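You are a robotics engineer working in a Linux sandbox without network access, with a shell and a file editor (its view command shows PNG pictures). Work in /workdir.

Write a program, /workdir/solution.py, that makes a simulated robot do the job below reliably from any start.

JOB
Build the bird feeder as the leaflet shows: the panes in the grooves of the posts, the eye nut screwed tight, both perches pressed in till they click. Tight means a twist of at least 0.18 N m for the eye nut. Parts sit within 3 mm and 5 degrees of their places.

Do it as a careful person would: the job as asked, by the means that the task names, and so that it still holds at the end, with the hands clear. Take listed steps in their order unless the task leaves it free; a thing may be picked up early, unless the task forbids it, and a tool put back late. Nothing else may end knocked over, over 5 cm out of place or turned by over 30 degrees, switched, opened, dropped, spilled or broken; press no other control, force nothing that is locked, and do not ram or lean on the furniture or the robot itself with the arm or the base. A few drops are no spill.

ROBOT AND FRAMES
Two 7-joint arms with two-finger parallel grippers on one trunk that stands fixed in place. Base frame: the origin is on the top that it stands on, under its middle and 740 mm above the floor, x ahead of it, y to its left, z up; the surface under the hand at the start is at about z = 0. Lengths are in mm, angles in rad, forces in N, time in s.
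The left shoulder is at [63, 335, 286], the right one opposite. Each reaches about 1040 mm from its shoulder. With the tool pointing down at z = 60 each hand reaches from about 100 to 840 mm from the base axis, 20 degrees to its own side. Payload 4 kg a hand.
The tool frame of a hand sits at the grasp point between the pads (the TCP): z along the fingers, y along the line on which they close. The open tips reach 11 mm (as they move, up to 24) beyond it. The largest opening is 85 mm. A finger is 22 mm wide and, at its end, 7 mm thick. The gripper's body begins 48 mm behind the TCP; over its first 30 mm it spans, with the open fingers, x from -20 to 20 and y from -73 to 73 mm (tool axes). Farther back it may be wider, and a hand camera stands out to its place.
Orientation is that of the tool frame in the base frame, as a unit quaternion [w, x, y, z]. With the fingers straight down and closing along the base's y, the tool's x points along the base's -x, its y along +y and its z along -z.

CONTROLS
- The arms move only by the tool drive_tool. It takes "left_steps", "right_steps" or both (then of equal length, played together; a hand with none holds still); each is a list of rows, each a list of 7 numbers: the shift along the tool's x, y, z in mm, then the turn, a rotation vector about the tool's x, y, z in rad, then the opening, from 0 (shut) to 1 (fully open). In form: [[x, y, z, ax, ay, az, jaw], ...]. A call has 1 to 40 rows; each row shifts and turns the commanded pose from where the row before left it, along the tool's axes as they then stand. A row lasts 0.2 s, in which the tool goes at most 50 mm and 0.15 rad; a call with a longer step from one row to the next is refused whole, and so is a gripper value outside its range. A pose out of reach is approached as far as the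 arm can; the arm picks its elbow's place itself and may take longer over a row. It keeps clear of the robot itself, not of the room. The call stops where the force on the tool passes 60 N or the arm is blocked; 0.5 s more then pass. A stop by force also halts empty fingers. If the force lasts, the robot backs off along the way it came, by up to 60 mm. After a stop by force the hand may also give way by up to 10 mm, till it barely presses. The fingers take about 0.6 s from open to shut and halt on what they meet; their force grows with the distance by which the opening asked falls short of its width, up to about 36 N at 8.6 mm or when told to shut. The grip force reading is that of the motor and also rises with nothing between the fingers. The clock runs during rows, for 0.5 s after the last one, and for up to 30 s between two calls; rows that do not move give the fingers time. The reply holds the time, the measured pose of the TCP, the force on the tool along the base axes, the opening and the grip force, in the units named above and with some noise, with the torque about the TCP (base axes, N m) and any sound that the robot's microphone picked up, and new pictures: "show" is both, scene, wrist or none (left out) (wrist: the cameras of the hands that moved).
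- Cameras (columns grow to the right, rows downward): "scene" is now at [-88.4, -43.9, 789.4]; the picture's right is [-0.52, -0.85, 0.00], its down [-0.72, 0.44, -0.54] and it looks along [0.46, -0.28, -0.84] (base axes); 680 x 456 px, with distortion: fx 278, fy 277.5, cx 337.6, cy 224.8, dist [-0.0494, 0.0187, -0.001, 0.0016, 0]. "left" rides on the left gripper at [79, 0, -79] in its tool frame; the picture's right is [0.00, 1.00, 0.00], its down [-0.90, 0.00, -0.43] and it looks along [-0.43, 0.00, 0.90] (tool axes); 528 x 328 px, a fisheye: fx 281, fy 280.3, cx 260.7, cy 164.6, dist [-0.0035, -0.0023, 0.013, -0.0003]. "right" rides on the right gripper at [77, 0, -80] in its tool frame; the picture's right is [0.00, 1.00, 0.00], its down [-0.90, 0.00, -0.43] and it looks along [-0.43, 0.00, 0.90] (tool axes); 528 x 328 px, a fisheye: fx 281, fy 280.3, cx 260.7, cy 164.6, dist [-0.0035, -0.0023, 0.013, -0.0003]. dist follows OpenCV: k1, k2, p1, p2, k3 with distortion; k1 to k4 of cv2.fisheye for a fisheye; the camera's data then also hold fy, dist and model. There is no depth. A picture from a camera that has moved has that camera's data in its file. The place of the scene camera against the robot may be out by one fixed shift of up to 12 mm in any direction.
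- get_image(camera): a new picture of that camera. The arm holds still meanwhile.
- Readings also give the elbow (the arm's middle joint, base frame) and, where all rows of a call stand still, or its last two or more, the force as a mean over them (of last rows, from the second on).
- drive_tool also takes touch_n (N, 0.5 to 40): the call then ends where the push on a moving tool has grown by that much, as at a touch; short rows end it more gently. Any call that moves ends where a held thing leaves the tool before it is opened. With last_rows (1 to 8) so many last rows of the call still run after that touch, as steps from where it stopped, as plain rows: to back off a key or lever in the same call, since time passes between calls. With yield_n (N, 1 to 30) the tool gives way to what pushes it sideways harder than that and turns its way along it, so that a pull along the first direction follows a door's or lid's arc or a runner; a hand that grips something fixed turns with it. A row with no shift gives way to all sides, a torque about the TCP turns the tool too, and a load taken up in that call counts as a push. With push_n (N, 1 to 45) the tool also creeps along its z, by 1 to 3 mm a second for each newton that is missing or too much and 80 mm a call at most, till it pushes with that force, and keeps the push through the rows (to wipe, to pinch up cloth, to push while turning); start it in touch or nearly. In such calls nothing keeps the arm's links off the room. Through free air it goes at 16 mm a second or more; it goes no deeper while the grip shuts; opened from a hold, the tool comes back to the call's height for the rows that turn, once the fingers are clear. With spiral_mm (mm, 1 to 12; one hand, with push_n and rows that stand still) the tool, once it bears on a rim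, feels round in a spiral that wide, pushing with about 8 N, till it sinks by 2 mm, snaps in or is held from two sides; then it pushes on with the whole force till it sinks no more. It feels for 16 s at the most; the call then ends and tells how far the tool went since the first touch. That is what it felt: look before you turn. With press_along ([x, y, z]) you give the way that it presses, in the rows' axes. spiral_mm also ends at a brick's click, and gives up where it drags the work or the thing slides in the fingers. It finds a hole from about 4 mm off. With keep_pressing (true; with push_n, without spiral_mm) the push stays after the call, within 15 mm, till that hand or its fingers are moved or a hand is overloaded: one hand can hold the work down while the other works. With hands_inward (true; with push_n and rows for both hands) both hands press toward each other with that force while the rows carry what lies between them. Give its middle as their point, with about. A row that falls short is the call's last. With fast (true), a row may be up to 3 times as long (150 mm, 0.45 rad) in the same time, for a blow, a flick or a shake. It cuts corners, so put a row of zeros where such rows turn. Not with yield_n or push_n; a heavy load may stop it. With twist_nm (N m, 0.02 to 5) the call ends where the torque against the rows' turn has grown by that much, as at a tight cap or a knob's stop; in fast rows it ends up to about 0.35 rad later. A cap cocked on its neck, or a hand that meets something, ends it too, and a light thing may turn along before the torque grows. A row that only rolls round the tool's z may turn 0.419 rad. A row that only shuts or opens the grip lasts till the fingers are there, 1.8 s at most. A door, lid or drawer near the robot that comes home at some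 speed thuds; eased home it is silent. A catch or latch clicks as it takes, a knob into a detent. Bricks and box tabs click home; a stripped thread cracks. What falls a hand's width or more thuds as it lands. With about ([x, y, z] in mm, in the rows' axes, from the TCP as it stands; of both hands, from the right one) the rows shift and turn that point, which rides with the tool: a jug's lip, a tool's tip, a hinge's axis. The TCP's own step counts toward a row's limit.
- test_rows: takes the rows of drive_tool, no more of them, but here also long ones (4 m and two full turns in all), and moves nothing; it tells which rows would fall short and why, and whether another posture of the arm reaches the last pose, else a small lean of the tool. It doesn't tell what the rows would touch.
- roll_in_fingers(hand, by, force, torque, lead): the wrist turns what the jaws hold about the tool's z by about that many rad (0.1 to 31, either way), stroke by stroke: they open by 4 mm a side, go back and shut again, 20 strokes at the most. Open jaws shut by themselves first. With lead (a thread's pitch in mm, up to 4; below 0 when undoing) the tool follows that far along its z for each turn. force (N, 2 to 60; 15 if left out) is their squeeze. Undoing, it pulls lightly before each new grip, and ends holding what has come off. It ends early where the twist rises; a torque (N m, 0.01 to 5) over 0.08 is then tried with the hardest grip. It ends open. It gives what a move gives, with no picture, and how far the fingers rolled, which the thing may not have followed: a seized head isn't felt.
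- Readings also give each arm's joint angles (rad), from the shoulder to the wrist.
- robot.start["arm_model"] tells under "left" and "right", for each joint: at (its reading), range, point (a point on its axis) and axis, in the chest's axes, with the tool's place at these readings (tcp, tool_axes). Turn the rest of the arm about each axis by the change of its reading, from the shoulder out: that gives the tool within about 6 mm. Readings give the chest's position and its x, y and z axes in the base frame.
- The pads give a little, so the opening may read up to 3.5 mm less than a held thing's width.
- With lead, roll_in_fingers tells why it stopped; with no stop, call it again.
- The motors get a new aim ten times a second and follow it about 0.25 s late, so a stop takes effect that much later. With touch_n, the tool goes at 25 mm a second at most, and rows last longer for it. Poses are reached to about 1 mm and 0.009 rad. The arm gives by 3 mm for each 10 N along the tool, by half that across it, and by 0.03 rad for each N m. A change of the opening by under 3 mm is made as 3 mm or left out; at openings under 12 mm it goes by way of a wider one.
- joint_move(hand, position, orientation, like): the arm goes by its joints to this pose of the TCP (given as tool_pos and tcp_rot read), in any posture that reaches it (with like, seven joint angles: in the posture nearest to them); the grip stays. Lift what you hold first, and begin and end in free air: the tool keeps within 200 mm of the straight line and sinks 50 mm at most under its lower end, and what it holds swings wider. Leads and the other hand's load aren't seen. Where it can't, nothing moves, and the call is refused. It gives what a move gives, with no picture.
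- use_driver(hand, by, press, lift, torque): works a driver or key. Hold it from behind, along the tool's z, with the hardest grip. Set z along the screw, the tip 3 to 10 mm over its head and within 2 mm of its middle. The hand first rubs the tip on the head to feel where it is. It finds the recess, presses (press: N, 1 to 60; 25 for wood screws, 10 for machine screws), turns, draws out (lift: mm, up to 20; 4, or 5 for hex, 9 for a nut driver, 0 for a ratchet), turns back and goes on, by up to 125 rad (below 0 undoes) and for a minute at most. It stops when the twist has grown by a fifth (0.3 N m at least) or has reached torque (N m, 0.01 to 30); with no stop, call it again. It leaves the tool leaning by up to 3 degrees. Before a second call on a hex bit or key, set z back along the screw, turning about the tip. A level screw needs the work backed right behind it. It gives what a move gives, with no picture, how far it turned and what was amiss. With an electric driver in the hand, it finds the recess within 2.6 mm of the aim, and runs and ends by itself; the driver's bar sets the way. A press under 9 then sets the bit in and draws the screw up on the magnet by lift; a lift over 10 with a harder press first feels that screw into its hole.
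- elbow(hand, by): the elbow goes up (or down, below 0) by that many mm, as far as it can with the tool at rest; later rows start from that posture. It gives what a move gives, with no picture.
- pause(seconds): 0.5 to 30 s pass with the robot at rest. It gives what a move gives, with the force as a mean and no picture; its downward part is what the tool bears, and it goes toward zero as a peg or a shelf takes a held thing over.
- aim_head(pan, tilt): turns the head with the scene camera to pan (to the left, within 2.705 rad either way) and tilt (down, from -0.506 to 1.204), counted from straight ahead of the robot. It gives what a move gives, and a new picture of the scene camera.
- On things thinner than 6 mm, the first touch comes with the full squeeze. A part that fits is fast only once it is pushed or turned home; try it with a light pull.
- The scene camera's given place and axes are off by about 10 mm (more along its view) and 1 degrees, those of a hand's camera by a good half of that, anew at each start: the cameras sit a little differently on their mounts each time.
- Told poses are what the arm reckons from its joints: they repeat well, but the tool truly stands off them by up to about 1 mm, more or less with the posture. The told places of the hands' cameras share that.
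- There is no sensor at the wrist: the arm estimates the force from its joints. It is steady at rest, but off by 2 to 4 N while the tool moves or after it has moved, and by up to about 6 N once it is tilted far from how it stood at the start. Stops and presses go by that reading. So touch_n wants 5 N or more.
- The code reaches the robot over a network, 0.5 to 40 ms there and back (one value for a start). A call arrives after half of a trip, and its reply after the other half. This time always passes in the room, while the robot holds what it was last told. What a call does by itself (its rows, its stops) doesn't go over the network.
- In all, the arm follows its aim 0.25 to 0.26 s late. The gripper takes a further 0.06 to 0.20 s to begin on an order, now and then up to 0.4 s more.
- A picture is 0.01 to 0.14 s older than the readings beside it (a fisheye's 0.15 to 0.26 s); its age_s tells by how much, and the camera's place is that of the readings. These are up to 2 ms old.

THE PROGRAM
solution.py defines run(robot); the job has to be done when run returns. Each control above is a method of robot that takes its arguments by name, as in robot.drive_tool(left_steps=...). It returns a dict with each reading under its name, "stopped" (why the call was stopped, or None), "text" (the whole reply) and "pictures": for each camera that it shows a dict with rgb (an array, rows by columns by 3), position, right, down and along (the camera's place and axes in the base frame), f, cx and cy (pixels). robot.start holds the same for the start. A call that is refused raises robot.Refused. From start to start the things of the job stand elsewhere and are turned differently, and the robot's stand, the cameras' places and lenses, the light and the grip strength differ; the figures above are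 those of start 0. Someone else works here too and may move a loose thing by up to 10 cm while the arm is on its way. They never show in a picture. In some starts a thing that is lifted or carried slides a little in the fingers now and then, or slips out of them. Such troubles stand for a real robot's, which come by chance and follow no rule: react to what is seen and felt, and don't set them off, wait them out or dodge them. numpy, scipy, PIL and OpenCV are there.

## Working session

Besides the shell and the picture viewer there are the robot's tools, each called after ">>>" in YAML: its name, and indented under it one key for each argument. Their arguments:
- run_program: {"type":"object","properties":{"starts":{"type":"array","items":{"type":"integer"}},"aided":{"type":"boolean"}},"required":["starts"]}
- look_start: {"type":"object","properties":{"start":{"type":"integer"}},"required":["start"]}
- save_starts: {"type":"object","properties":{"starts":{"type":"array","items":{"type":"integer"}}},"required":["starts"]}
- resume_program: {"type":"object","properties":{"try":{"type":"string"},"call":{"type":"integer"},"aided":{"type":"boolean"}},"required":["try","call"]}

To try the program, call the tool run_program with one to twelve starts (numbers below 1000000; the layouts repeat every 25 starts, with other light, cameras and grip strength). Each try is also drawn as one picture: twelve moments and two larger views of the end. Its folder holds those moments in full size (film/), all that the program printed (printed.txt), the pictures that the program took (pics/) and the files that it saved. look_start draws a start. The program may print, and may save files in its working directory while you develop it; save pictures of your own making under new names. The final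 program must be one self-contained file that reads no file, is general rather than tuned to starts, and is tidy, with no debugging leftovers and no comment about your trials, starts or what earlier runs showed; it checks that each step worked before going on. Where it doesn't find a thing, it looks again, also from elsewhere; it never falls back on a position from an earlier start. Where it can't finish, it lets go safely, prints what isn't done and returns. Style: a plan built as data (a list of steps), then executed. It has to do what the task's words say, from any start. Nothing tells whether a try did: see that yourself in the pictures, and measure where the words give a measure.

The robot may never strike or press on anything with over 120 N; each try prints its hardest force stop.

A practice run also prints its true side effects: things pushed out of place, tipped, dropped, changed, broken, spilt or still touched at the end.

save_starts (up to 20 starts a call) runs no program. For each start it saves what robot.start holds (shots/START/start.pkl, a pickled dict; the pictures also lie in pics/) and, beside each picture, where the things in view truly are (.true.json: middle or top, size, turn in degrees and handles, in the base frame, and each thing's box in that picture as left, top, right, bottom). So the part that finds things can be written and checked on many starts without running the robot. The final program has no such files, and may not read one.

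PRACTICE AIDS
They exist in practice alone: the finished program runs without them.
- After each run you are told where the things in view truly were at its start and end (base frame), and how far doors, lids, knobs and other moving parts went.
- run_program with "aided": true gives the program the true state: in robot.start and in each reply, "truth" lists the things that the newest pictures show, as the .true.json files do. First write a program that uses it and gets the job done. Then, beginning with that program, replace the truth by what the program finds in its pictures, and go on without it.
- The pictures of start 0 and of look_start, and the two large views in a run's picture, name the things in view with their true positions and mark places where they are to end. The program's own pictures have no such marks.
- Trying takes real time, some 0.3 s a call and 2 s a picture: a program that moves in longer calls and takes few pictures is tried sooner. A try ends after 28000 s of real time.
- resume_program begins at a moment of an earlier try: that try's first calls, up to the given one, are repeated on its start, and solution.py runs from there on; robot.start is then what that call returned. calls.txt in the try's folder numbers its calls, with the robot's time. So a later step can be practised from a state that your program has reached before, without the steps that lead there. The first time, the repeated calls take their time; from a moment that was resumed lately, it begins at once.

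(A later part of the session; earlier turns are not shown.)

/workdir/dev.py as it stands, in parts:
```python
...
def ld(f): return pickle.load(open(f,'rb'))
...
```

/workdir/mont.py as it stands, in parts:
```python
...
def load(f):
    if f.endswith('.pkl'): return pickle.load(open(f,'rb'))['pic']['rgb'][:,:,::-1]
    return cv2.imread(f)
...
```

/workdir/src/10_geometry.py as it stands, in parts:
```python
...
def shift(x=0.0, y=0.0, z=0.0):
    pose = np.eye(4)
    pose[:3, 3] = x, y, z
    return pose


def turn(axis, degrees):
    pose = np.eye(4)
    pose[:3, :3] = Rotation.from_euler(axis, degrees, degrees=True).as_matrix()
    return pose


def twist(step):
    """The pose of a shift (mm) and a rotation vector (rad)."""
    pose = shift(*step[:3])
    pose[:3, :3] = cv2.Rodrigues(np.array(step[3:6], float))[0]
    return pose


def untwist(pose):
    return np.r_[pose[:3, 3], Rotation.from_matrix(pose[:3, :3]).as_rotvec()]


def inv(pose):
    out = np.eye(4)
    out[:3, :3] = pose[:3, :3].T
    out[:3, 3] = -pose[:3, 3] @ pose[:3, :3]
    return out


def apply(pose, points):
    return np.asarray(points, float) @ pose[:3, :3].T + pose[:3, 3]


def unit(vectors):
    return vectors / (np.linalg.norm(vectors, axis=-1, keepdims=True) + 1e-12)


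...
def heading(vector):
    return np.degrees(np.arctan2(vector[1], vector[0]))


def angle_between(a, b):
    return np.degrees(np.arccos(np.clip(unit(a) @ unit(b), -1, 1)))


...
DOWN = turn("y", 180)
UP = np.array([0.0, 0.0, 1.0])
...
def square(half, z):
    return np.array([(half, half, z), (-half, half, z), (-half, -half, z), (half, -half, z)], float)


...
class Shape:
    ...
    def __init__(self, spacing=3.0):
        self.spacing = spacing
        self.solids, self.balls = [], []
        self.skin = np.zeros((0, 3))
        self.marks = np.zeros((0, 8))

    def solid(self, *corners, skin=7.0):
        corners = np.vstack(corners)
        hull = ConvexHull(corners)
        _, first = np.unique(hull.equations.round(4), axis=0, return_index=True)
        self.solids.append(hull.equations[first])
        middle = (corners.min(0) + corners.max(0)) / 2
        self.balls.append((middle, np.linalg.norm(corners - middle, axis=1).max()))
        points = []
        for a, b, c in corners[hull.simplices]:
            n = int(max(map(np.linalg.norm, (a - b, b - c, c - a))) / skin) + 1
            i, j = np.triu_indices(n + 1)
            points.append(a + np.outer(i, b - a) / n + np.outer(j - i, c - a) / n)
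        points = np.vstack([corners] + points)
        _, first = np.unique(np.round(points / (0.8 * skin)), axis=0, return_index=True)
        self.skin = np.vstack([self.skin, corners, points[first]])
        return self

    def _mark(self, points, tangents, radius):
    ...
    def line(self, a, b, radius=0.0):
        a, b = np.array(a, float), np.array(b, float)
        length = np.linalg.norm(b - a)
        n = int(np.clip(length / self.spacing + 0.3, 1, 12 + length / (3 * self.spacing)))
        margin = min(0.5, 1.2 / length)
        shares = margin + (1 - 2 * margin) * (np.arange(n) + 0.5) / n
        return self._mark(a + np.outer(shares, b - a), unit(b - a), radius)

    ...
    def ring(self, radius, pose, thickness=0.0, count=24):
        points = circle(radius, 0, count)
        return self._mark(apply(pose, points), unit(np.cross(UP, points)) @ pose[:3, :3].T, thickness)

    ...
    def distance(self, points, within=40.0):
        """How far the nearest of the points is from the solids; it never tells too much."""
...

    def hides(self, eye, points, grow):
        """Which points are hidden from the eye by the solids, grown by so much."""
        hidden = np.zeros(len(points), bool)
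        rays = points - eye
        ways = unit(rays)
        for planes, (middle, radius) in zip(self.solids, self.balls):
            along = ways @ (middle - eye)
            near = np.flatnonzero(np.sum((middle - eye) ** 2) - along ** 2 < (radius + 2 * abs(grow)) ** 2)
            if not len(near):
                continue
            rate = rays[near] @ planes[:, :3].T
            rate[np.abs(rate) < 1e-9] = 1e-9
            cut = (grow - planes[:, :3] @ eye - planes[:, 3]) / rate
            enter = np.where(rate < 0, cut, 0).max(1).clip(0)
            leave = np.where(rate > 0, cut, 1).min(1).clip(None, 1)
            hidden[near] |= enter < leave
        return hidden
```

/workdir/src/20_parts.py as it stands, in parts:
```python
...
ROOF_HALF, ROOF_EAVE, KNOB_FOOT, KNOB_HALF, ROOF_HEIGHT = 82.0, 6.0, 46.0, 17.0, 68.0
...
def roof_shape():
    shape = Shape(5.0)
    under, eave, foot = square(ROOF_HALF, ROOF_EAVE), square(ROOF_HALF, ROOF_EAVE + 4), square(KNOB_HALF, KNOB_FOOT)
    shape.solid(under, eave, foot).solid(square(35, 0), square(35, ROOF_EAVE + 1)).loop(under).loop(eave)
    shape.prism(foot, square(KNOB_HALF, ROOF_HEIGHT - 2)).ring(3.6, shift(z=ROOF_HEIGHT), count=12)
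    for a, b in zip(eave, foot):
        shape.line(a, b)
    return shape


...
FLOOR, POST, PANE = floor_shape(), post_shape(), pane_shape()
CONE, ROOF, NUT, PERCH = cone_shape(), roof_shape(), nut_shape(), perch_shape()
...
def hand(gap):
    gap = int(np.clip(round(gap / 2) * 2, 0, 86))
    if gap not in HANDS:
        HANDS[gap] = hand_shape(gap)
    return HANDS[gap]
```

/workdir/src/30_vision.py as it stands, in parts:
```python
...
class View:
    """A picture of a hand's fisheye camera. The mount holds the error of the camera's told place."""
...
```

```bash
cd /workdir && cat dev.py t2.py lib0.py mont.py geo.py; ls runs runs/007_start0 shots/0 shots/0/pics; cat shots/0/pics/*scene*.true.json | head -80
```

```text
import glob,pickle,os,sys,time
_src=''.join(open(f).read() for f in sorted(glob.glob('/workdir/src/[1-8]*.py')))
exec(compile(_src,'SRC','exec'))
np.set_printoptions(precision=2,suppress=True,linewidth=170)
def ld(f): return pickle.load(open(f,'rb'))
def oldview(f,mount):
    d=ld(f); T=shift(*d['p']); T[:3,:3]=d['R']; return View(d['pic'],T,d['gap'],mount)
def show(view,items,sc=3,crop=True,reach=1.5,pad=12):
    im=cv2.resize(view.rgb[:,:,::-1].clip(0,255).astype(np.uint8),None,fx=sc,fy=sc,interpolation=cv2.INTER_CUBIC); al=[]
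    for i,(sh,po) in enumerate(items):
        P,px,n,l=view.outline(sh,po,items[:i]+items[i+1:])
        if not len(px): continue
        off,cl=view.edges(px,n,reach); al.append(px)
        for p,o,c in zip(px,off,cl):
            cv2.circle(im,tuple(int(round(a*16)) for a in (p+.5)*sc-.5),20,(0,255,0) if abs(o)<.5 and c>.15 else (0,255,255) if abs(o)<1.2 and c>.15 else (255,0,255),-1,cv2.LINE_AA,4)
    if crop and al:
        a=np.vstack(al); lo=((a.min(0)-pad).clip(0)*sc).astype(int); hi=((a.max(0)+pad)*sc).astype(int); im=im[lo[1]:hi[1],lo[0]:hi[0]]
    return im
def sheet(ims,out='/workdir/v/a.png',W=1600):
    rows=[];cur=[]
    for im in ims:
        if cur and sum(i.shape[1] for i in cur)+im.shape[1]>W: rows.append(cur);cur=[]
        cur.append(im[:,:W])
    rows.append(cur)
    R=[]
    for r in rows:
        h=max(i.shape[0] for i in r); x=np.hstack([np.pad(i,((0,h-i.shape[0]),(0,0),(0,0))) for i in r]); R.append(x)
    w=max(x.shape[1] for x in R)
    cv2.imwrite(out,np.vstack([np.pad(x,((0,0),(0,w-x.shape[1]),(0,0))) for x in R]))
def ps(T): return '%s rpy %s'%(T[:3,3].round(2),Rotation.from_matrix(T[:3,:3]).as_euler('xyz',degrees=True).round(2))
from dev import *
import dev
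D='runs/006_start0/'
M,F=ld('cal0.pkl')
V=lambda s:[oldview(D+n+'.pkl',M[n[0]]) for n in s.split()]
def resid(sh,T,views,others=(),reach=1.5):
    "mean 3D offset of each marked line, found from all views"
    rows={}
    for v in views:
        P,px,n,l=v.outline(sh,T,others)
        if not len(P): continue
        off,cl=v.edges(px,n,reach); cr=crowding(px,n,l)
        J=np.stack([np.sum((v.project(apply(T,P+0.01*e))-px)*n,1)/0.01 for e in np.eye(3)],1)
        for k in np.flatnonzero((cl>.5)&(cr>2.5)): rows.setdefault(int(l[k]),[]).append(np.r_[J[k],off[k],P[k]])
    for l,r in sorted(rows.items()):
        r=np.array(r)
        if len(r)<8: continue
        m=sh.marks[sh.marks[:,7]==l]
        if np.ptp(m[:,3:6],axis=0).max()>.5:   # ring: radial and axial
            c=m[:,:3].mean(0); ax=np.linalg.svd(m[:,:3]-c)[2][2]; rad=unit(r[:,4:7]-c); A=np.c_[np.sum(r[:,:3]*rad,1),r[:,:3]@abs(ax)]
            d=np.linalg.solve(A.T@A+.5*np.eye(2),A.T@r[:,3]); print('  ring',c,'R',np.linalg.norm(m[0,:3]-c).round(2),m[0,6],'dR,dz',d,len(r)); continue
        A=r[:,:3]; d=np.linalg.solve(A.T@A+1.5*np.eye(3),A.T@r[:,3])
        if m[0,6]: print('  tube',m[:,:3].mean(0),m[0,6],d,len(r))
        else: print('  line',m[:,:3].mean(0),abs(m[0,3:6]).round(1),'d',d,len(r))
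if __name__=='__main__':
    print('floor'); 
    import io,contextlib
    b=io.StringIO()
    with contextlib.redirect_stdout(b): resid(FLOOR,F,V('L00 L01 L02 L03 L04 L05 L06 L07 L08 L09 L10 L11'))
    print('\n'.join(b.getvalue().split('\n')[:23]))
    LV=V('L12 L13 L14 L15 L16 L17 L18 L19 L20 L21 L22 L23 L24 L25 L26 L27 L28'); ims=[]
    W={'cone':(CONE,shift(637,-11,8)),'roof':(ROOF,shift(474,121,8)@turn('z',89)),'nut':(NUT,shift(502,-20,8)@turn('z',89)),'perch':(PERCH,shift(605,124,21)@turn('z',89))}
    for k,(sh,T) in W.items():
        o=[w for n,w in W.items() if n!=k]
        T,q=fit(sh,T,LV,(3,3,0.01 if k!='perch' else 1,0,0,3 if k!='cone' else 0),o,reaches=(3,2,1.5)); print(k,ps(T),q); W[k]=(sh,T)
        b=io.StringIO()
        with contextlib.redirect_stdout(b): resid(sh,T,LV,o,2.5)
        L=b.getvalue().split('\n'); print('\n'.join(L if k!='roof' else L[::2]))
    sheet([show(v,[W[k]],4) for v,k in zip(V('L14 L16 L17 L23 L22'),['cone','nut','nut','nut','cone'])][:4]+[show(V('L25')[0],[W['roof']],2)])
import numpy as np, pickle, json
from scipy.spatial.transform import Rotation as Rot
def q2R(q): return Rot.from_quat([q[1],q[2],q[3],q[0]]).as_matrix()
def R2q(R):
    q=Rot.from_matrix(R).as_quat(); return [q[3],q[0],q[1],q[2]]
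DOWN=np.diag([-1.,1,-1])
def Rz(a): return Rot.from_euler('z',a,degrees=True).as_matrix()
def Ry(a): return Rot.from_euler('y',a,degrees=True).as_matrix()
def Rx(a): return Rot.from_euler('x',a,degrees=True).as_matrix()
class Arm:
    def __init__(s,robot,h):
        s.r=robot; s.h=h; s.upd(robot.start); s.jaw=min(1,robot.start[h+'_finger_gap']/85)
    def upd(s,o):
        s.o=o; s.p=np.array(o[s.h+'_tool_pos'],float); s.R=q2R(o[s.h+'_tcp_rot'])
        s.f=np.array(o[s.h+'_wrist_force']); s.gap=o[s.h+'_finger_gap']; s.q=o[s.h+'_joint angles']
    def rows(s,p,R,jaw,step=40,ang=0.14,p0=None,R0=None):
        p0=s.p if p0 is None else p0; R0=s.R if R0 is None else R0
        rv=Rot.from_matrix(R0.T@R).as_rotvec()
        n=int(max(1,np.ceil(np.linalg.norm(p-p0)/step),np.ceil(np.linalg.norm(rv)/ang)))
        out=[];Rc=R0
        for i in range(n):
            out.append([*map(float,Rc.T@(p-p0)/n),*map(float,rv/n),float(jaw)])
            Rc=Rc@Rot.from_rotvec(rv/n).as_matrix()
        return out
    def drive(s,rows,**k):
        for i in range(0,len(rows),40):
            o=s.r.drive_tool(**{s.h+'_steps':rows[i:i+40]},**k); s.upd(o)
            if o['stopped']: print('STOP',o['stopped']); break
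        return o
    def go(s,p,R=None,jaw=None,step=40,**k):
        p=np.array(p,float); R=s.R if R is None else R
        if jaw is not None: s.jaw=jaw
        o=s.drive(s.rows(p,R,s.jaw,step),**k)
        print(s.h,'go',np.round(p,1),'err',np.round(s.p-p,1),'ang',np.round(np.degrees(Rot.from_matrix(s.R@R.T).as_rotvec()),2),'f',s.f,'gap',s.gap,'q',s.q,'t',o['t'])
        return o
    def shot(s,name):
        o=s.r.get_image(camera=s.h)
        d=dict(pic=o['pictures'][s.h],p=s.p,R=s.R,gap=s.gap,truth=o.get('truth'),hand=s.h)
        pickle.dump(d,open(name+'.pkl','wb')); return d
CAM=np.array([78,0,-80.]); AL=np.array([-0.43,0,0.903])
def lookpose(target,dist,yaw,pitch):
    "camera axis passes through target; yaw: heading of the view, pitch: angle from straight down"
    R=Rz(yaw)@Ry(-(pitch-25.4))@DOWN
    c=np.array(target,float)-R@AL*dist
    return c-R@CAM,R
import sys,cv2,numpy as np,pickle
def load(f):
    if f.endswith('.pkl'): return pickle.load(open(f,'rb'))['pic']['rgb'][:,:,::-1]
    return cv2.imread(f)
out,sc,cols=sys.argv[1],float(sys.argv[2]),int(sys.argv[3])
ims=[cv2.resize(np.ascontiguousarray(load(f)),None,fx=sc,fy=sc,interpolation=cv2.INTER_CUBIC) for f in sys.argv[4:]]
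for im,f in zip(ims,sys.argv[4:]): cv2.putText(im,f.split('/')[-1],(4,14),0,0.5,(0,255,255),1)
while len(ims)%cols: ims.append(np.zeros_like(ims[0]))
cv2.imwrite(out,np.vstack([np.hstack(ims[i:i+cols]) for i in range(0,len(ims),cols)]))
import numpy as np, cv2, pickle
from scipy.spatial.transform import Rotation as Rot
def rv2R(v): return Rot.from_rotvec(v).as_matrix()
class Cam:
    def __init__(s,pic,delta=np.zeros(6)):
        s.pic=pic; R=np.array([pic['right'],pic['down'],pic['along']],float).T
        u,_,vt=np.linalg.svd(R); s.R0=u@vt; s.c0=np.array(pic['position'],float)
        s.f=np.array([pic['f'],pic['fy']]); s.pp=np.array([pic['cx'],pic['cy']]); s.k=np.array(pic['dist']); s.set(delta)
    def set(s,d): s.R=s.R0@rv2R(d[3:6]); s.c=s.c0+s.R0@d[:3]; return s
    def proj(s,P):
        Q=(np.asarray(P,float)-s.c)@s.R; r=np.hypot(Q[...,0],Q[...,1])+1e-12; t=np.arctan2(r,Q[...,2]); t2=t*t;k=s.k
        td=t*(1+t2*(k[0]+t2*(k[1]+t2*(k[2]+t2*k[3]))))
        return Q[...,:2]*(td/r)[...,None]*s.f+s.pp
    def ray(s,uv):
        m=(np.asarray(uv,float)-s.pp)/s.f; td=np.linalg.norm(m,axis=-1)+1e-12; t=td.copy();k=s.k
        for _ in range(8):
            t2=t*t; t=td/(1+t2*(k[0]+t2*(k[1]+t2*(k[2]+t2*k[3]))))
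        return np.concatenate([m*(np.sin(t)/td)[...,None],np.cos(t)[...,None]],-1)@s.R.T
    def plane(s,uv,z):
        d=s.ray(uv); return s.c+d*((z-s.c[2])/d[...,2])[...,None]
def ortho(cam,o,ex,ey,w,h,res,img=None):
    u,v=np.meshgrid((np.arange(int(w/res))+.5)*res-w/2,(np.arange(int(h/res))+.5)*res-h/2)
    P=np.array(o,float)+u[...,None]*np.array(ex)+v[...,None]*np.array(ey)
    m=cam.proj(P).astype(np.float32)
    return cv2.remap(cam.pic['rgb'] if img is None else img,m[...,0],m[...,1],cv2.INTER_CUBIC)
def ld(f): return pickle.load(open(f,'rb'))
def c0(n): return Cam(ld(f'runs/006_start0/{n}.pkl')['pic'],np.load(f'delta0_{n[0]}.npy'))
def Rz(a): return Rot.from_euler('z',a,degrees=True).as_matrix()
def grid(im,w,h,res,ox=0,oy=0,step=10,flip=True):
    im=np.ascontiguousarray(im[:,:,::-1]).copy()
    for a in np.arange(np.ceil((ox-w/2)/step)*step,ox+w/2,step):
        x=int(round((a-ox+w/2)/res-.5)); im[::4,x:x+1]=(255,255,0); cv2.putText(im,'%d'%a,(x+1,10),0,0.35,(0,0,0),2);cv2.putText(im,'%d'%a,(x+1,10),0,0.35,(255,255,0),1)
    for a in np.arange(np.ceil((oy-h/2)/step)*step,oy+h/2,step):
        y=int(round((oy-a+h/2)/res-.5)); im[max(y,0):y+1,::4]=(255,255,0); cv2.putText(im,'%d'%a,(1,y-1),0,0.35,(0,0,0),2);cv2.putText(im,'%d'%a,(1,y-1),0,0.35,(255,255,0),1)
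    return im
runs:
002_start1
004_start0
005_start0
006_start0
007_start0

runs/007_start0:
G0.pkl
G1.pkl
G2.pkl
G3.pkl
G4.pkl
G5.pkl
G6.pkl
G7.pkl
H0.pkl
H1.pkl
H2.pkl
H3.pkl
H4.pkl
H5.pkl
H6.pkl
H7.pkl
calls.txt
film
film.png
pics
printed.txt
solution.py

shots/0:
pics
start.pkl

shots/0/pics:
000_left.json
000_left.png
000_left.true.json
000_right.json
000_right.png
000_right.true.json
000_scene.json
000_scene.png
000_scene.true.json
{"time_s": 0.0, "things": [{"name": "bird feeder floor", "centre": [519.0, -181.0, 101.0], "size": [150.0, 244.0, 201.0], "yaw": 84.0, "tilt": 0, "foot_top_z": [0.0, 201.0], "box": [253, 162, 318, 238]}, {"name": "seed cone", "centre": [637.0, -11.0, 28.0], "size": [60.0, 60.0, 40.0], "yaw": 89.0, "tilt": 0, "foot_top_z": [8.0, 48.0], "box": [220, 190, 236, 206]}, {"name": "grooved post", "centre": [640.0, -581.0, 76.0], "size": [18.0, 18.0, 131.0], "yaw": 95.0, "tilt": 0, "foot_top_z": [10.0, 141.0], "box": [357, 112, 366, 139]}, {"name": "feeder pane", "centre": [423.0, -441.0, 58.0], "size": [81.0, 3.0, 100.0], "yaw": 95.0, "tilt": 3, "foot_top_z": [8.0, 108.0], "box": [353, 165, 373, 195]}, {"name": "grooved post", "centre": [633.0, -516.0, 76.0], "size": [18.0, 18.0, 131.0], "yaw": 95.0, "tilt": 0, "foot_top_z": [10.0, 141.0], "box": [344, 118, 352, 146]}, {"name": "feeder pane", "centre": [434.0, -565.0, 58.0], "size": [81.0, 3.0, 100.0], "yaw": 95.0, "tilt": 3, "foot_top_z": [8.0, 108.0], "box": [379, 149, 399, 179]}, {"name": "grooved post", "centre": [627.0, -451.0, 76.0], "size": [18.0, 18.0, 131.0], "yaw": -175.0, "tilt": 0, "foot_top_z": [10.0, 141.0], "box": [331, 125, 338, 153]}, {"name": "feeder pane", "centre": [522.0, -432.0, 58.0], "size": [81.0, 3.0, 100.0], "yaw": 95.0, "tilt": 3, "foot_top_z": [8.0, 108.0], "box": [335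, 148, 354, 178]}, {"name": "grooved post", "centre": [621.0, -387.0, 76.0], "size": [18.0, 18.0, 131.0], "yaw": 5.0, "tilt": 0, "foot_top_z": [10.0, 141.0], "box": [316, 132, 324, 160]}, {"name": "feeder pane", "centre": [534.0, -555.0, 58.0], "size": [81.0, 3.0, 100.0], "yaw": 95.0, "tilt": 3, "foot_top_z": [8.0, 108.0], "box": [361, 134, 380, 164]}, {"name": "feeder roof", "centre": [474.0, 121.0, 42.0], "size": [164.0, 164.0, 68.0], "yaw": 89.0, "tilt": 0, "foot_top_z": [8.0, 76.0], "box": [173, 220, 238, 285]}, {"name": "eye nut", "centre": [502.0, -20.0, 27.0], "size": [28.0, 20.0, 39.0], "yaw": 89.0, "tilt": 0, "foot_top_z": [8.0, 47.0], "box": [237, 218, 246, 228]}, {"name": "round perch", "centre": [605.0, 124.0, 21.0], "size": [164.0, 10.0, 10.0], "yaw": 89.0, "tilt": 9, "foot_top_z": [15.0, 27.0], "box": [167, 209, 215, 232]}, {"name": "round perch", "centre": [655.0, 123.0, 21.0], "size": [164.0, 10.0, 10.0], "yaw": 89.0, "tilt": 9, "foot_top_z": [15.0, 27.0], "box": [164, 199, 211, 221]}, {"name": "cream parts board", "centre": [533.0, 80.0, 11.0], "size": [270.0, 300.0, 21.0], "yaw": 89.0, "tilt": 0, "foot_top_z": [0.0, 21.0], "box": [163, 187, 267, 291]}, {"name": "cream parts board", "centre": [526.0, -494.0, 13.0], "size": [270.0, 300.0, 26.0], "yaw": 95.0, "tilt": 0, "foot_top_z": [0.0, 26.0], "box": [307, 133, 410, 210]}]}
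```

View /workdir/start0/pics/000_scene.png

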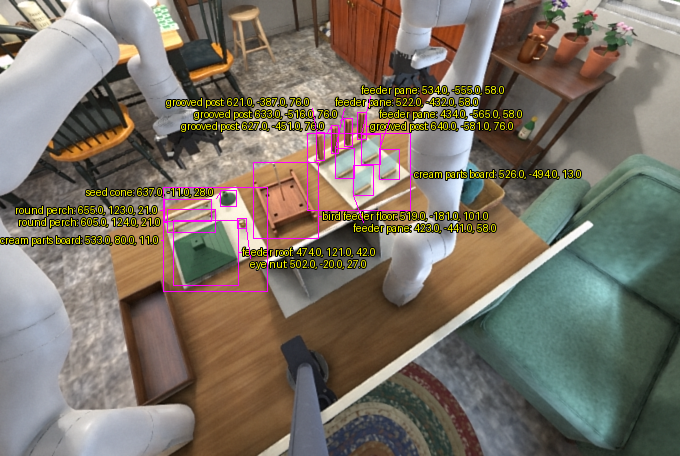

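```bash
cd /workdir && ls runs/006_start0 | tr '\n' ' '; python3 mont.py v/a.png 1 3 runs/006_start0/L00.pkl runs/006_start0/L05.pkl runs/006_start0/L14.pkl runs/006_start0/L23.pkl runs/006_start0/R01.pkl runs/006_start0/R08.pkl runs/006_start0/R12.pkl runs/006_start0/R17.pkl runs/007_start0/H2.pkl; python3 -c "
import pickle,pprint
s=pickle.load(open('shots/0/start.pkl','rb'))
print(s.keys())
pprint.pprint(s['arm_model'],width=200)
print(s['text'])
"; cat runs/007_start0/calls.txt | head -30
```

```text
L00.pkl L01.pkl L02.pkl L03.pkl L04.pkl L05.pkl L06.pkl L07.pkl L08.pkl L09.pkl L10.pkl L11.pkl L12.pkl L13.pkl L14.pkl L15.pkl L16.pkl L17.pkl L18.pkl L19.pkl L20.pkl L21.pkl L22.pkl L23.pkl L24.pkl L25.pkl L26.pkl L27.pkl L28.pkl R00.pkl R01.pkl R02.pkl R03.pkl R04.pkl R05.pkl R06.pkl R07.pkl R08.pkl R09.pkl R10.pkl R11.pkl R12.pkl R13.pkl R14.pkl R15.pkl R16.pkl R17.pkl R18.pkl R19.pkl R20.pkl calls.txt film film.png pics printed.txt solution.py dict_keys(['stopped', 'text', 't', 'left_tool_pos', 'left_tcp_rot', 'left_wrist_force', 'left_moment', 'left_finger_gap', 'left_grip_force', 'left_joint angles', 'left_elbow', 'right_tool_pos', 'right_tcp_rot', 'right_wrist_force', 'right_moment', 'right_finger_gap', 'right_grip_force', 'right_joint angles', 'right_elbow', 'chest position', 'chest axes', 'head pan, tilt', 'pictures', 'arm_model'])
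{'left': {'at': [0.52412, 0.72309, -0.2063, 0.85957, 0.13701, 1.56888, 2.46161],
          'axis': [[0.0, 0.0, -1.0], [0.5004, 0.8658, 0.0], [0.5729, -0.3311, 0.7498], [0.6228, 0.7705, -0.1356], [0.7776, -0.6287, -0.0011], [0.6287, 0.7776, 0.001], [0.0013, 0.0002, -1.0]],
          'point': [[60.0, 330.0, -128.3], [62.7, 334.7, 0.0], [186.4, 270.5, 157.8], [302.9, 195.9, 316.4], [461.1, 60.0, 317.0], [543.3, -6.8, 316.9], [543.4, -6.9, 149.4]],
          'range': [[-3.05433, 3.05433], [-2.19911, 2.19911], [-3.05433, 3.05433], [0.03491, 2.53073], [-3.05433, 3.05433], [-2.04204, 2.04204], [-3.05433, 3.05433]],
          'slides': [False, False, False, False, False, False, False],
          'tcp': [543.6, -6.8, 7.4],
          'tool_axes': [[-1.0, -0.0001, -0.0013], [-0.0001, 1.0, 0.0002], [0.0013, 0.0002, -1.0]]},
 'right': {'at': [-0.10105, 0.28798, 0.60423, 1.51041, -0.16371, 1.39539, -2.42775],
           'axis': [[0.0, 0.0, 1.0], [0.1009, 0.9949, 0.0], [-0.2825, 0.0286, -0.9588], [0.625, 0.7638, -0.1614], [-0.7434, 0.6454, 0.1754], [0.6555, 0.7552, -0.0009], [0.0012, 0.0001, 1.0]],
           'point': [[60.0, -330.0, -128.3], [59.5, -335.3, 0.0], [118.3, -347.7, 201.8], [181.7, -348.9, 402.4], [340.6, -478.5, 364.9], [419.5, -546.8, 346.3], [419.4, -546.7, 178.8]],
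           'range': [[-3.05433, 3.05433], [-2.19911, 2.19911], [-3.05433, 3.05433], [0.03491, 2.53073], [-3.05433, 3.05433], [-2.04204, 2.04204], [-3.05433, 3.05433]],
           'slides': [False, False, False, False, False, False, False],
           'tcp': [419.2, -546.7, 36.8],
           'tool_axes': [[-1.0, 0.0009, 0.0012], [0.0009, 1.0, -0.0001], [-0.0012, -0.0001, -1.0]]}}
t: 0.0
left_tool_pos: [543.6, -6.8, 293.2]
left_tcp_rot: [0.001, 0.0, 1.0, 0.0]
left_wrist_force: [0.0, 0.0, 0.0]
left_moment: [0.0, 0.0, 0.0]
left_finger_gap: 85.3
left_grip_force: 0.0
left_joint angles: [0.524, 0.723, -0.206, 0.859, 0.136, 1.569, 2.461]
left_elbow: [302.9, 196.0, 602.1]
right_tool_pos: [419.2, -546.5, 322.6]
right_tcp_rot: [-0.001, 0.001, 1.0, 0.0]
right_wrist_force: [0.0, 0.0, 0.0]
right_moment: [0.0, 0.0, 0.0]
right_finger_gap: 85.3
right_grip_force: 0.1
right_joint angles: [-0.101, 0.288, 0.604, 1.51, -0.164, 1.395, -2.428]
right_elbow: [182.1, -348.9, 688.1]
chest position: [-0.2, -0.0, 285.7]
chest axes: [[1.0, 0.0, 0.0], [0.0, 1.0, 0.0], [0.0, 0.0, 1.0]]
head pan, tilt: [-0.55, 1.004]
1 2.5 s drive_tool
2 5.4 s drive_tool
3 6.4 s pause
4 7.5 s pause
5 8.5 s pause
6 9.5 s pause
7 10.5 s pause
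8 11.5 s pause
9 11.6 s get_image
10 11.6 s get_image
11 12.3 s drive_tool
12 13.3 s pause
13 14.1 s drive_tool
14 15.1 s pause
15 15.8 s drive_tool
16 16.8 s pause
17 17.5 s drive_tool
18 18.6 s pause
19 19.3 s drive_tool
20 20.3 s pause
21 21.0 s drive_tool
22 22.0 s pause
23 22.8 s drive_tool
24 23.8 s pause
25 24.5 s drive_tool
26 25.5 s pause
27 26.2 s drive_tool
28 27.3 s pause
29 28.0 s drive_tool
30 29.0 s pause
```

View /workdir/v/a.png

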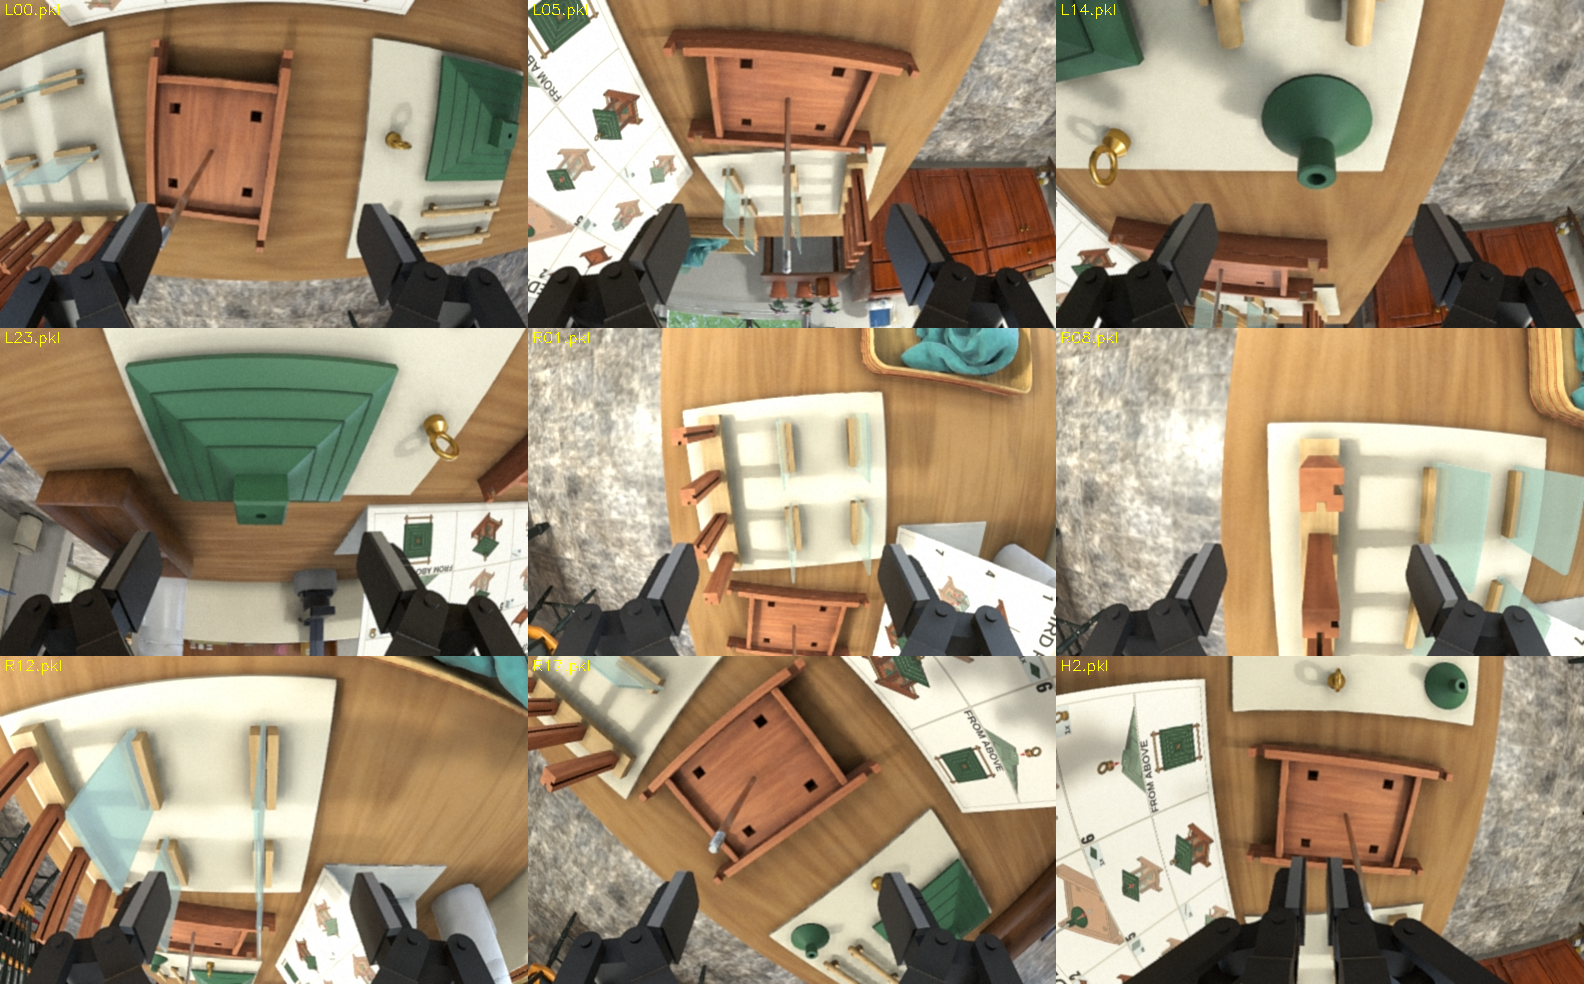

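```bash
cd /workdir && python3 - <<'E'
import re
s=open('src/20_parts.py').read()
s=s.replace("square(ROOF_HALF, ROOF_EAVE + 4)","square(ROOF_HALF, ROOF_EAVE + 6)").replace("ring(3.6, shift","ring(3.4, shift")
open('src/20_parts.py','w').write(s)
s=open('src/30_vision.py').read()
s=re.sub(r"TCP_IN_CAMERA = .*\n\n\n","",s)
open('src/30_vision.py','w').write(s)
s=open('src/10_geometry.py').read()
s=s.replace('''    def hides(self, eye, points, grow):''','''    def gap(self, other, pose, within=40.0):
        """The room between this shape and another one that stands at a pose in its frame."""
        for a, b, where in ((self, other, pose), (other, self, inv(pose))):
            points = apply(where, b.skin)
            points = points[np.all((points > a.low - within) & (points < a.high + within), axis=1)]
            if not len(points):
                break
            within = a.distance(points, within) if within > 0 else within
        return within

    def hides(self, eye, points, grow):''')
s=s.replace('''        self.skin = np.vstack([self.skin, corners, points[first]])
''','''        self.skin = np.vstack([self.skin, corners, points[first]])
        self.low, self.high = self.skin.min(0), self.skin.max(0)
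''')
s=s.replace('''        self.skin = np.zeros((0, 3))
''','''        self.skin, self.low, self.high = np.zeros((0, 3)), np.zeros(3), np.zeros(3)
''')
open('src/10_geometry.py','w').write(s)
E
cat > src/40_arm.py <<'E'


# ---------------------------------------------------------------- the arms

class Trouble(Exception):
    """A step did not go as planned."""


FULL_GAP, UPPER_ARM, FOREARM, WRIST_TO_TCP = 85.0, 421.0, 314.0, 309.5
CAMERA = shift(78, 0, -80) @ turn("y", -25.5) @ turn("z", 90)


def upright(place, yaw):
    """The tool pointing down; at yaw 0 its camera is on the robot's side."""
    return shift(*place) @ turn("z", yaw) @ DOWN


def looking(target, distance, yaw, pitch):
    """The tool's pose for a view of a point, along a heading and so far off the plumb line."""
    camera = turn("z", yaw) @ turn("y", 25.5 - pitch) @ DOWN @ CAMERA
    camera[:3, 3] = target - distance * camera[:3, 2]
    return camera @ inv(CAMERA)


class Arm:
    def __init__(self, robot, side):
        self.robot, self.side = robot, side
        self.shoulder = np.array([60.0, 330.0 if side == "left" else -330.0, 286.0])
        self.mount = np.zeros(6)
        self.read(robot.start)
        self.opening = min(self.gap, FULL_GAP)

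    def read(self, reply):
        w, x, y, z = reply[f"{self.side}_tcp_rot"]
        self.pose = shift(*reply[f"{self.side}_tool_pos"])
        self.pose[:3, :3] = Rotation.from_quat([x, y, z, w]).as_matrix()
        self.gap = reply[f"{self.side}_finger_gap"]
        self.force = np.array(reply[f"{self.side}_wrist_force"])
        self.moment = np.array(reply[f"{self.side}_moment"])
        self.reply = reply
        return reply

    def strain(self, tool):
        """How near a pose is to the limits of the arm: 1 is at a limit."""
        along = tool[:3, 2]
        span = tool[:3, 3] - WRIST_TO_TCP * along - self.shoulder
        length = np.linalg.norm(span)
        way = span / length
        ahead = (length ** 2 + UPPER_ARM ** 2 - FOREARM ** 2) / (2 * length)
        elbow = way * ahead + unit(UP - way * way[2]) * np.sqrt(max(UPPER_ARM ** 2 - ahead ** 2, 0))
        forearm = span - elbow
        bend, roll = angle_between(forearm, along), angle_between(np.cross(along, forearm), tool[:3, 1])
        return max((length - 500) / 228, (450 - length) / 170, (bend - 75) / 38, (45 - bend) / 33, roll / 168)

    def _posture(self, tool):
        """Place, lean and yaw, with the yaw counted so that the wrist never turns through its stop."""
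        along = tool[:3, 2]
        lean = unit(np.cross(along, UP)) * np.radians(angle_between(-UP, along))
        bearing = heading(tool[:3, 3] - WRIST_TO_TCP * along - self.shoulder)
        yaw = heading(-(twist(np.r_[0, 0, 0, -lean]) @ tool)[:3, 0])
        return np.r_[tool[:3, 3], lean, bearing + (yaw - bearing) % 360]

    def between(self, a, b, step=40.0, swing=8.0):
        """The poses from a to b, in steps of so many mm and degrees at the most."""
        a, b = self._posture(a), self._posture(b)
        change = b - a
        turned = np.degrees(np.linalg.norm(change[3:6])) + abs(change[6])
        count = int(max(np.linalg.norm(change[:3]) / step, turned / swing)) + 1
        return [twist(p[:6]) @ turn("z", p[6]) @ DOWN for p in a + np.outer(np.arange(1, count + 1) / count, change)]

    def play(self, rows, **options):
        """Plays rows of steps with the present opening; returns why they stopped, if they did."""
        rows = [[*map(float, row), float(self.opening / FULL_GAP)] for row in rows]
        while rows:
            some, rows = rows[:40], rows[40:]
            asked = {key: value for key, value in options.items() if key != "show" or not rows}
            if self.read(self.robot.drive_tool(**{f"{self.side}_steps": some}, **asked))["stopped"]:
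                return self.reply["stopped"]
        return None

    def follow(self, poses, **options):
        return self.play([untwist(inv(a) @ b) for a, b in zip([self.pose] + poses, poses)], **options)

    def move(self, *goals, step=40.0, **options):
        """Goes through the goals in straight lines, coming to rest at each."""
        poses = [self.pose]
        for goal in goals:
            poses += self.between(poses[-1], goal, step) + [goal]
        return self.follow(poses[1:], **options)

    def error(self, goal):
        return np.linalg.norm(goal[:3, 3] - self.pose[:3, 3])

    def settle(self, goal, tip=np.zeros(3), within=0.3):
        """Small moves land a little off: repeats one until a point on the tool stands where it should."""
        for _ in range(5):
            if np.linalg.norm((apply(goal, tip) - apply(self.pose, tip))[:2]) < within:
                break
            self.move(goal)

    def grip(self, opening):
        self.opening = opening
        self.play(np.zeros((1, 6)))

    def picture(self):
        self.play(np.zeros((2, 6)), show="wrist")
        return View(self.reply["pictures"][self.side], self.pose, self.gap, self.mount)
E
python3 - <<'E'
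import sys; sys.path.insert(0,'/workdir')
from dev import *
class R: start=ld('shots/0/start.pkl')
a=Arm(R,'right'); print(a.strain(a.pose), a._posture(a.pose))
v=View(R.start['pictures']['right'],a.pose,85,np.zeros(6)); print(inv(a.pose)@v.told); print(CAMERA)
T=looking(np.array([500,-200,0]),300,45,20); print(T, (T@CAMERA)[:3,2:])
for p in a.between(a.pose,T): print(a._posture(p))
print(len(hand(20).skin),len(FLOOR.skin),len(ROOF.skin),len(POST.skin),len(PANE.skin))
t=time.time()
for i in range(20): g=hand(20).gap(FLOOR,inv(upright((46,46,127),90)))
print(g,(time.time()-t)/20)
E
```

```text
0.8874461259850372 [ 419.2  -546.5   322.6     0.      0.     -0.     -0.11]
[[  0.    -0.9   -0.43  76.96]
 [  1.     0.     0.    -0.75]
 [  0.    -0.43   0.9  -79.65]
 [  0.     0.     0.     1.  ]]
[[  0.    -0.9   -0.43  78.  ]
 [  1.     0.     0.     0.  ]
 [  0.    -0.43   0.9  -80.  ]
 [  0.     0.     0.     1.  ]]
[[  -0.7    -0.71   -0.07  476.93]
 [  -0.7     0.71   -0.07 -223.07]
 [   0.1     0.     -1.    194.8 ]
 [   0.      0.      0.      1.  ]] [[   0.24  427.45]
 [   0.24 -272.55]
 [  -0.94  281.91]]
[ 425.61 -510.56  308.4    -0.01    0.01    0.      4.9 ]
[ 432.03 -474.63  294.2    -0.02    0.02    0.      9.91]
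[ 438.44 -438.69  280.     -0.02    0.02    0.     14.92]
[ 444.86 -402.76  265.8    -0.03    0.03    0.     19.94]
[ 451.27 -366.82  251.6    -0.04    0.04    0.     24.95]
[ 457.68 -330.88  237.4    -0.05    0.05    0.     29.96]
[ 464.1  -294.95  223.2    -0.05    0.05    0.     34.97]
[ 470.51 -259.01  209.     -0.06    0.06    0.     39.99]
[ 476.93 -223.07  194.8    -0.07    0.07    0.     45.  ]
4152 2820 2696 364 293
22.779962977219952 0.001451730728149414
```

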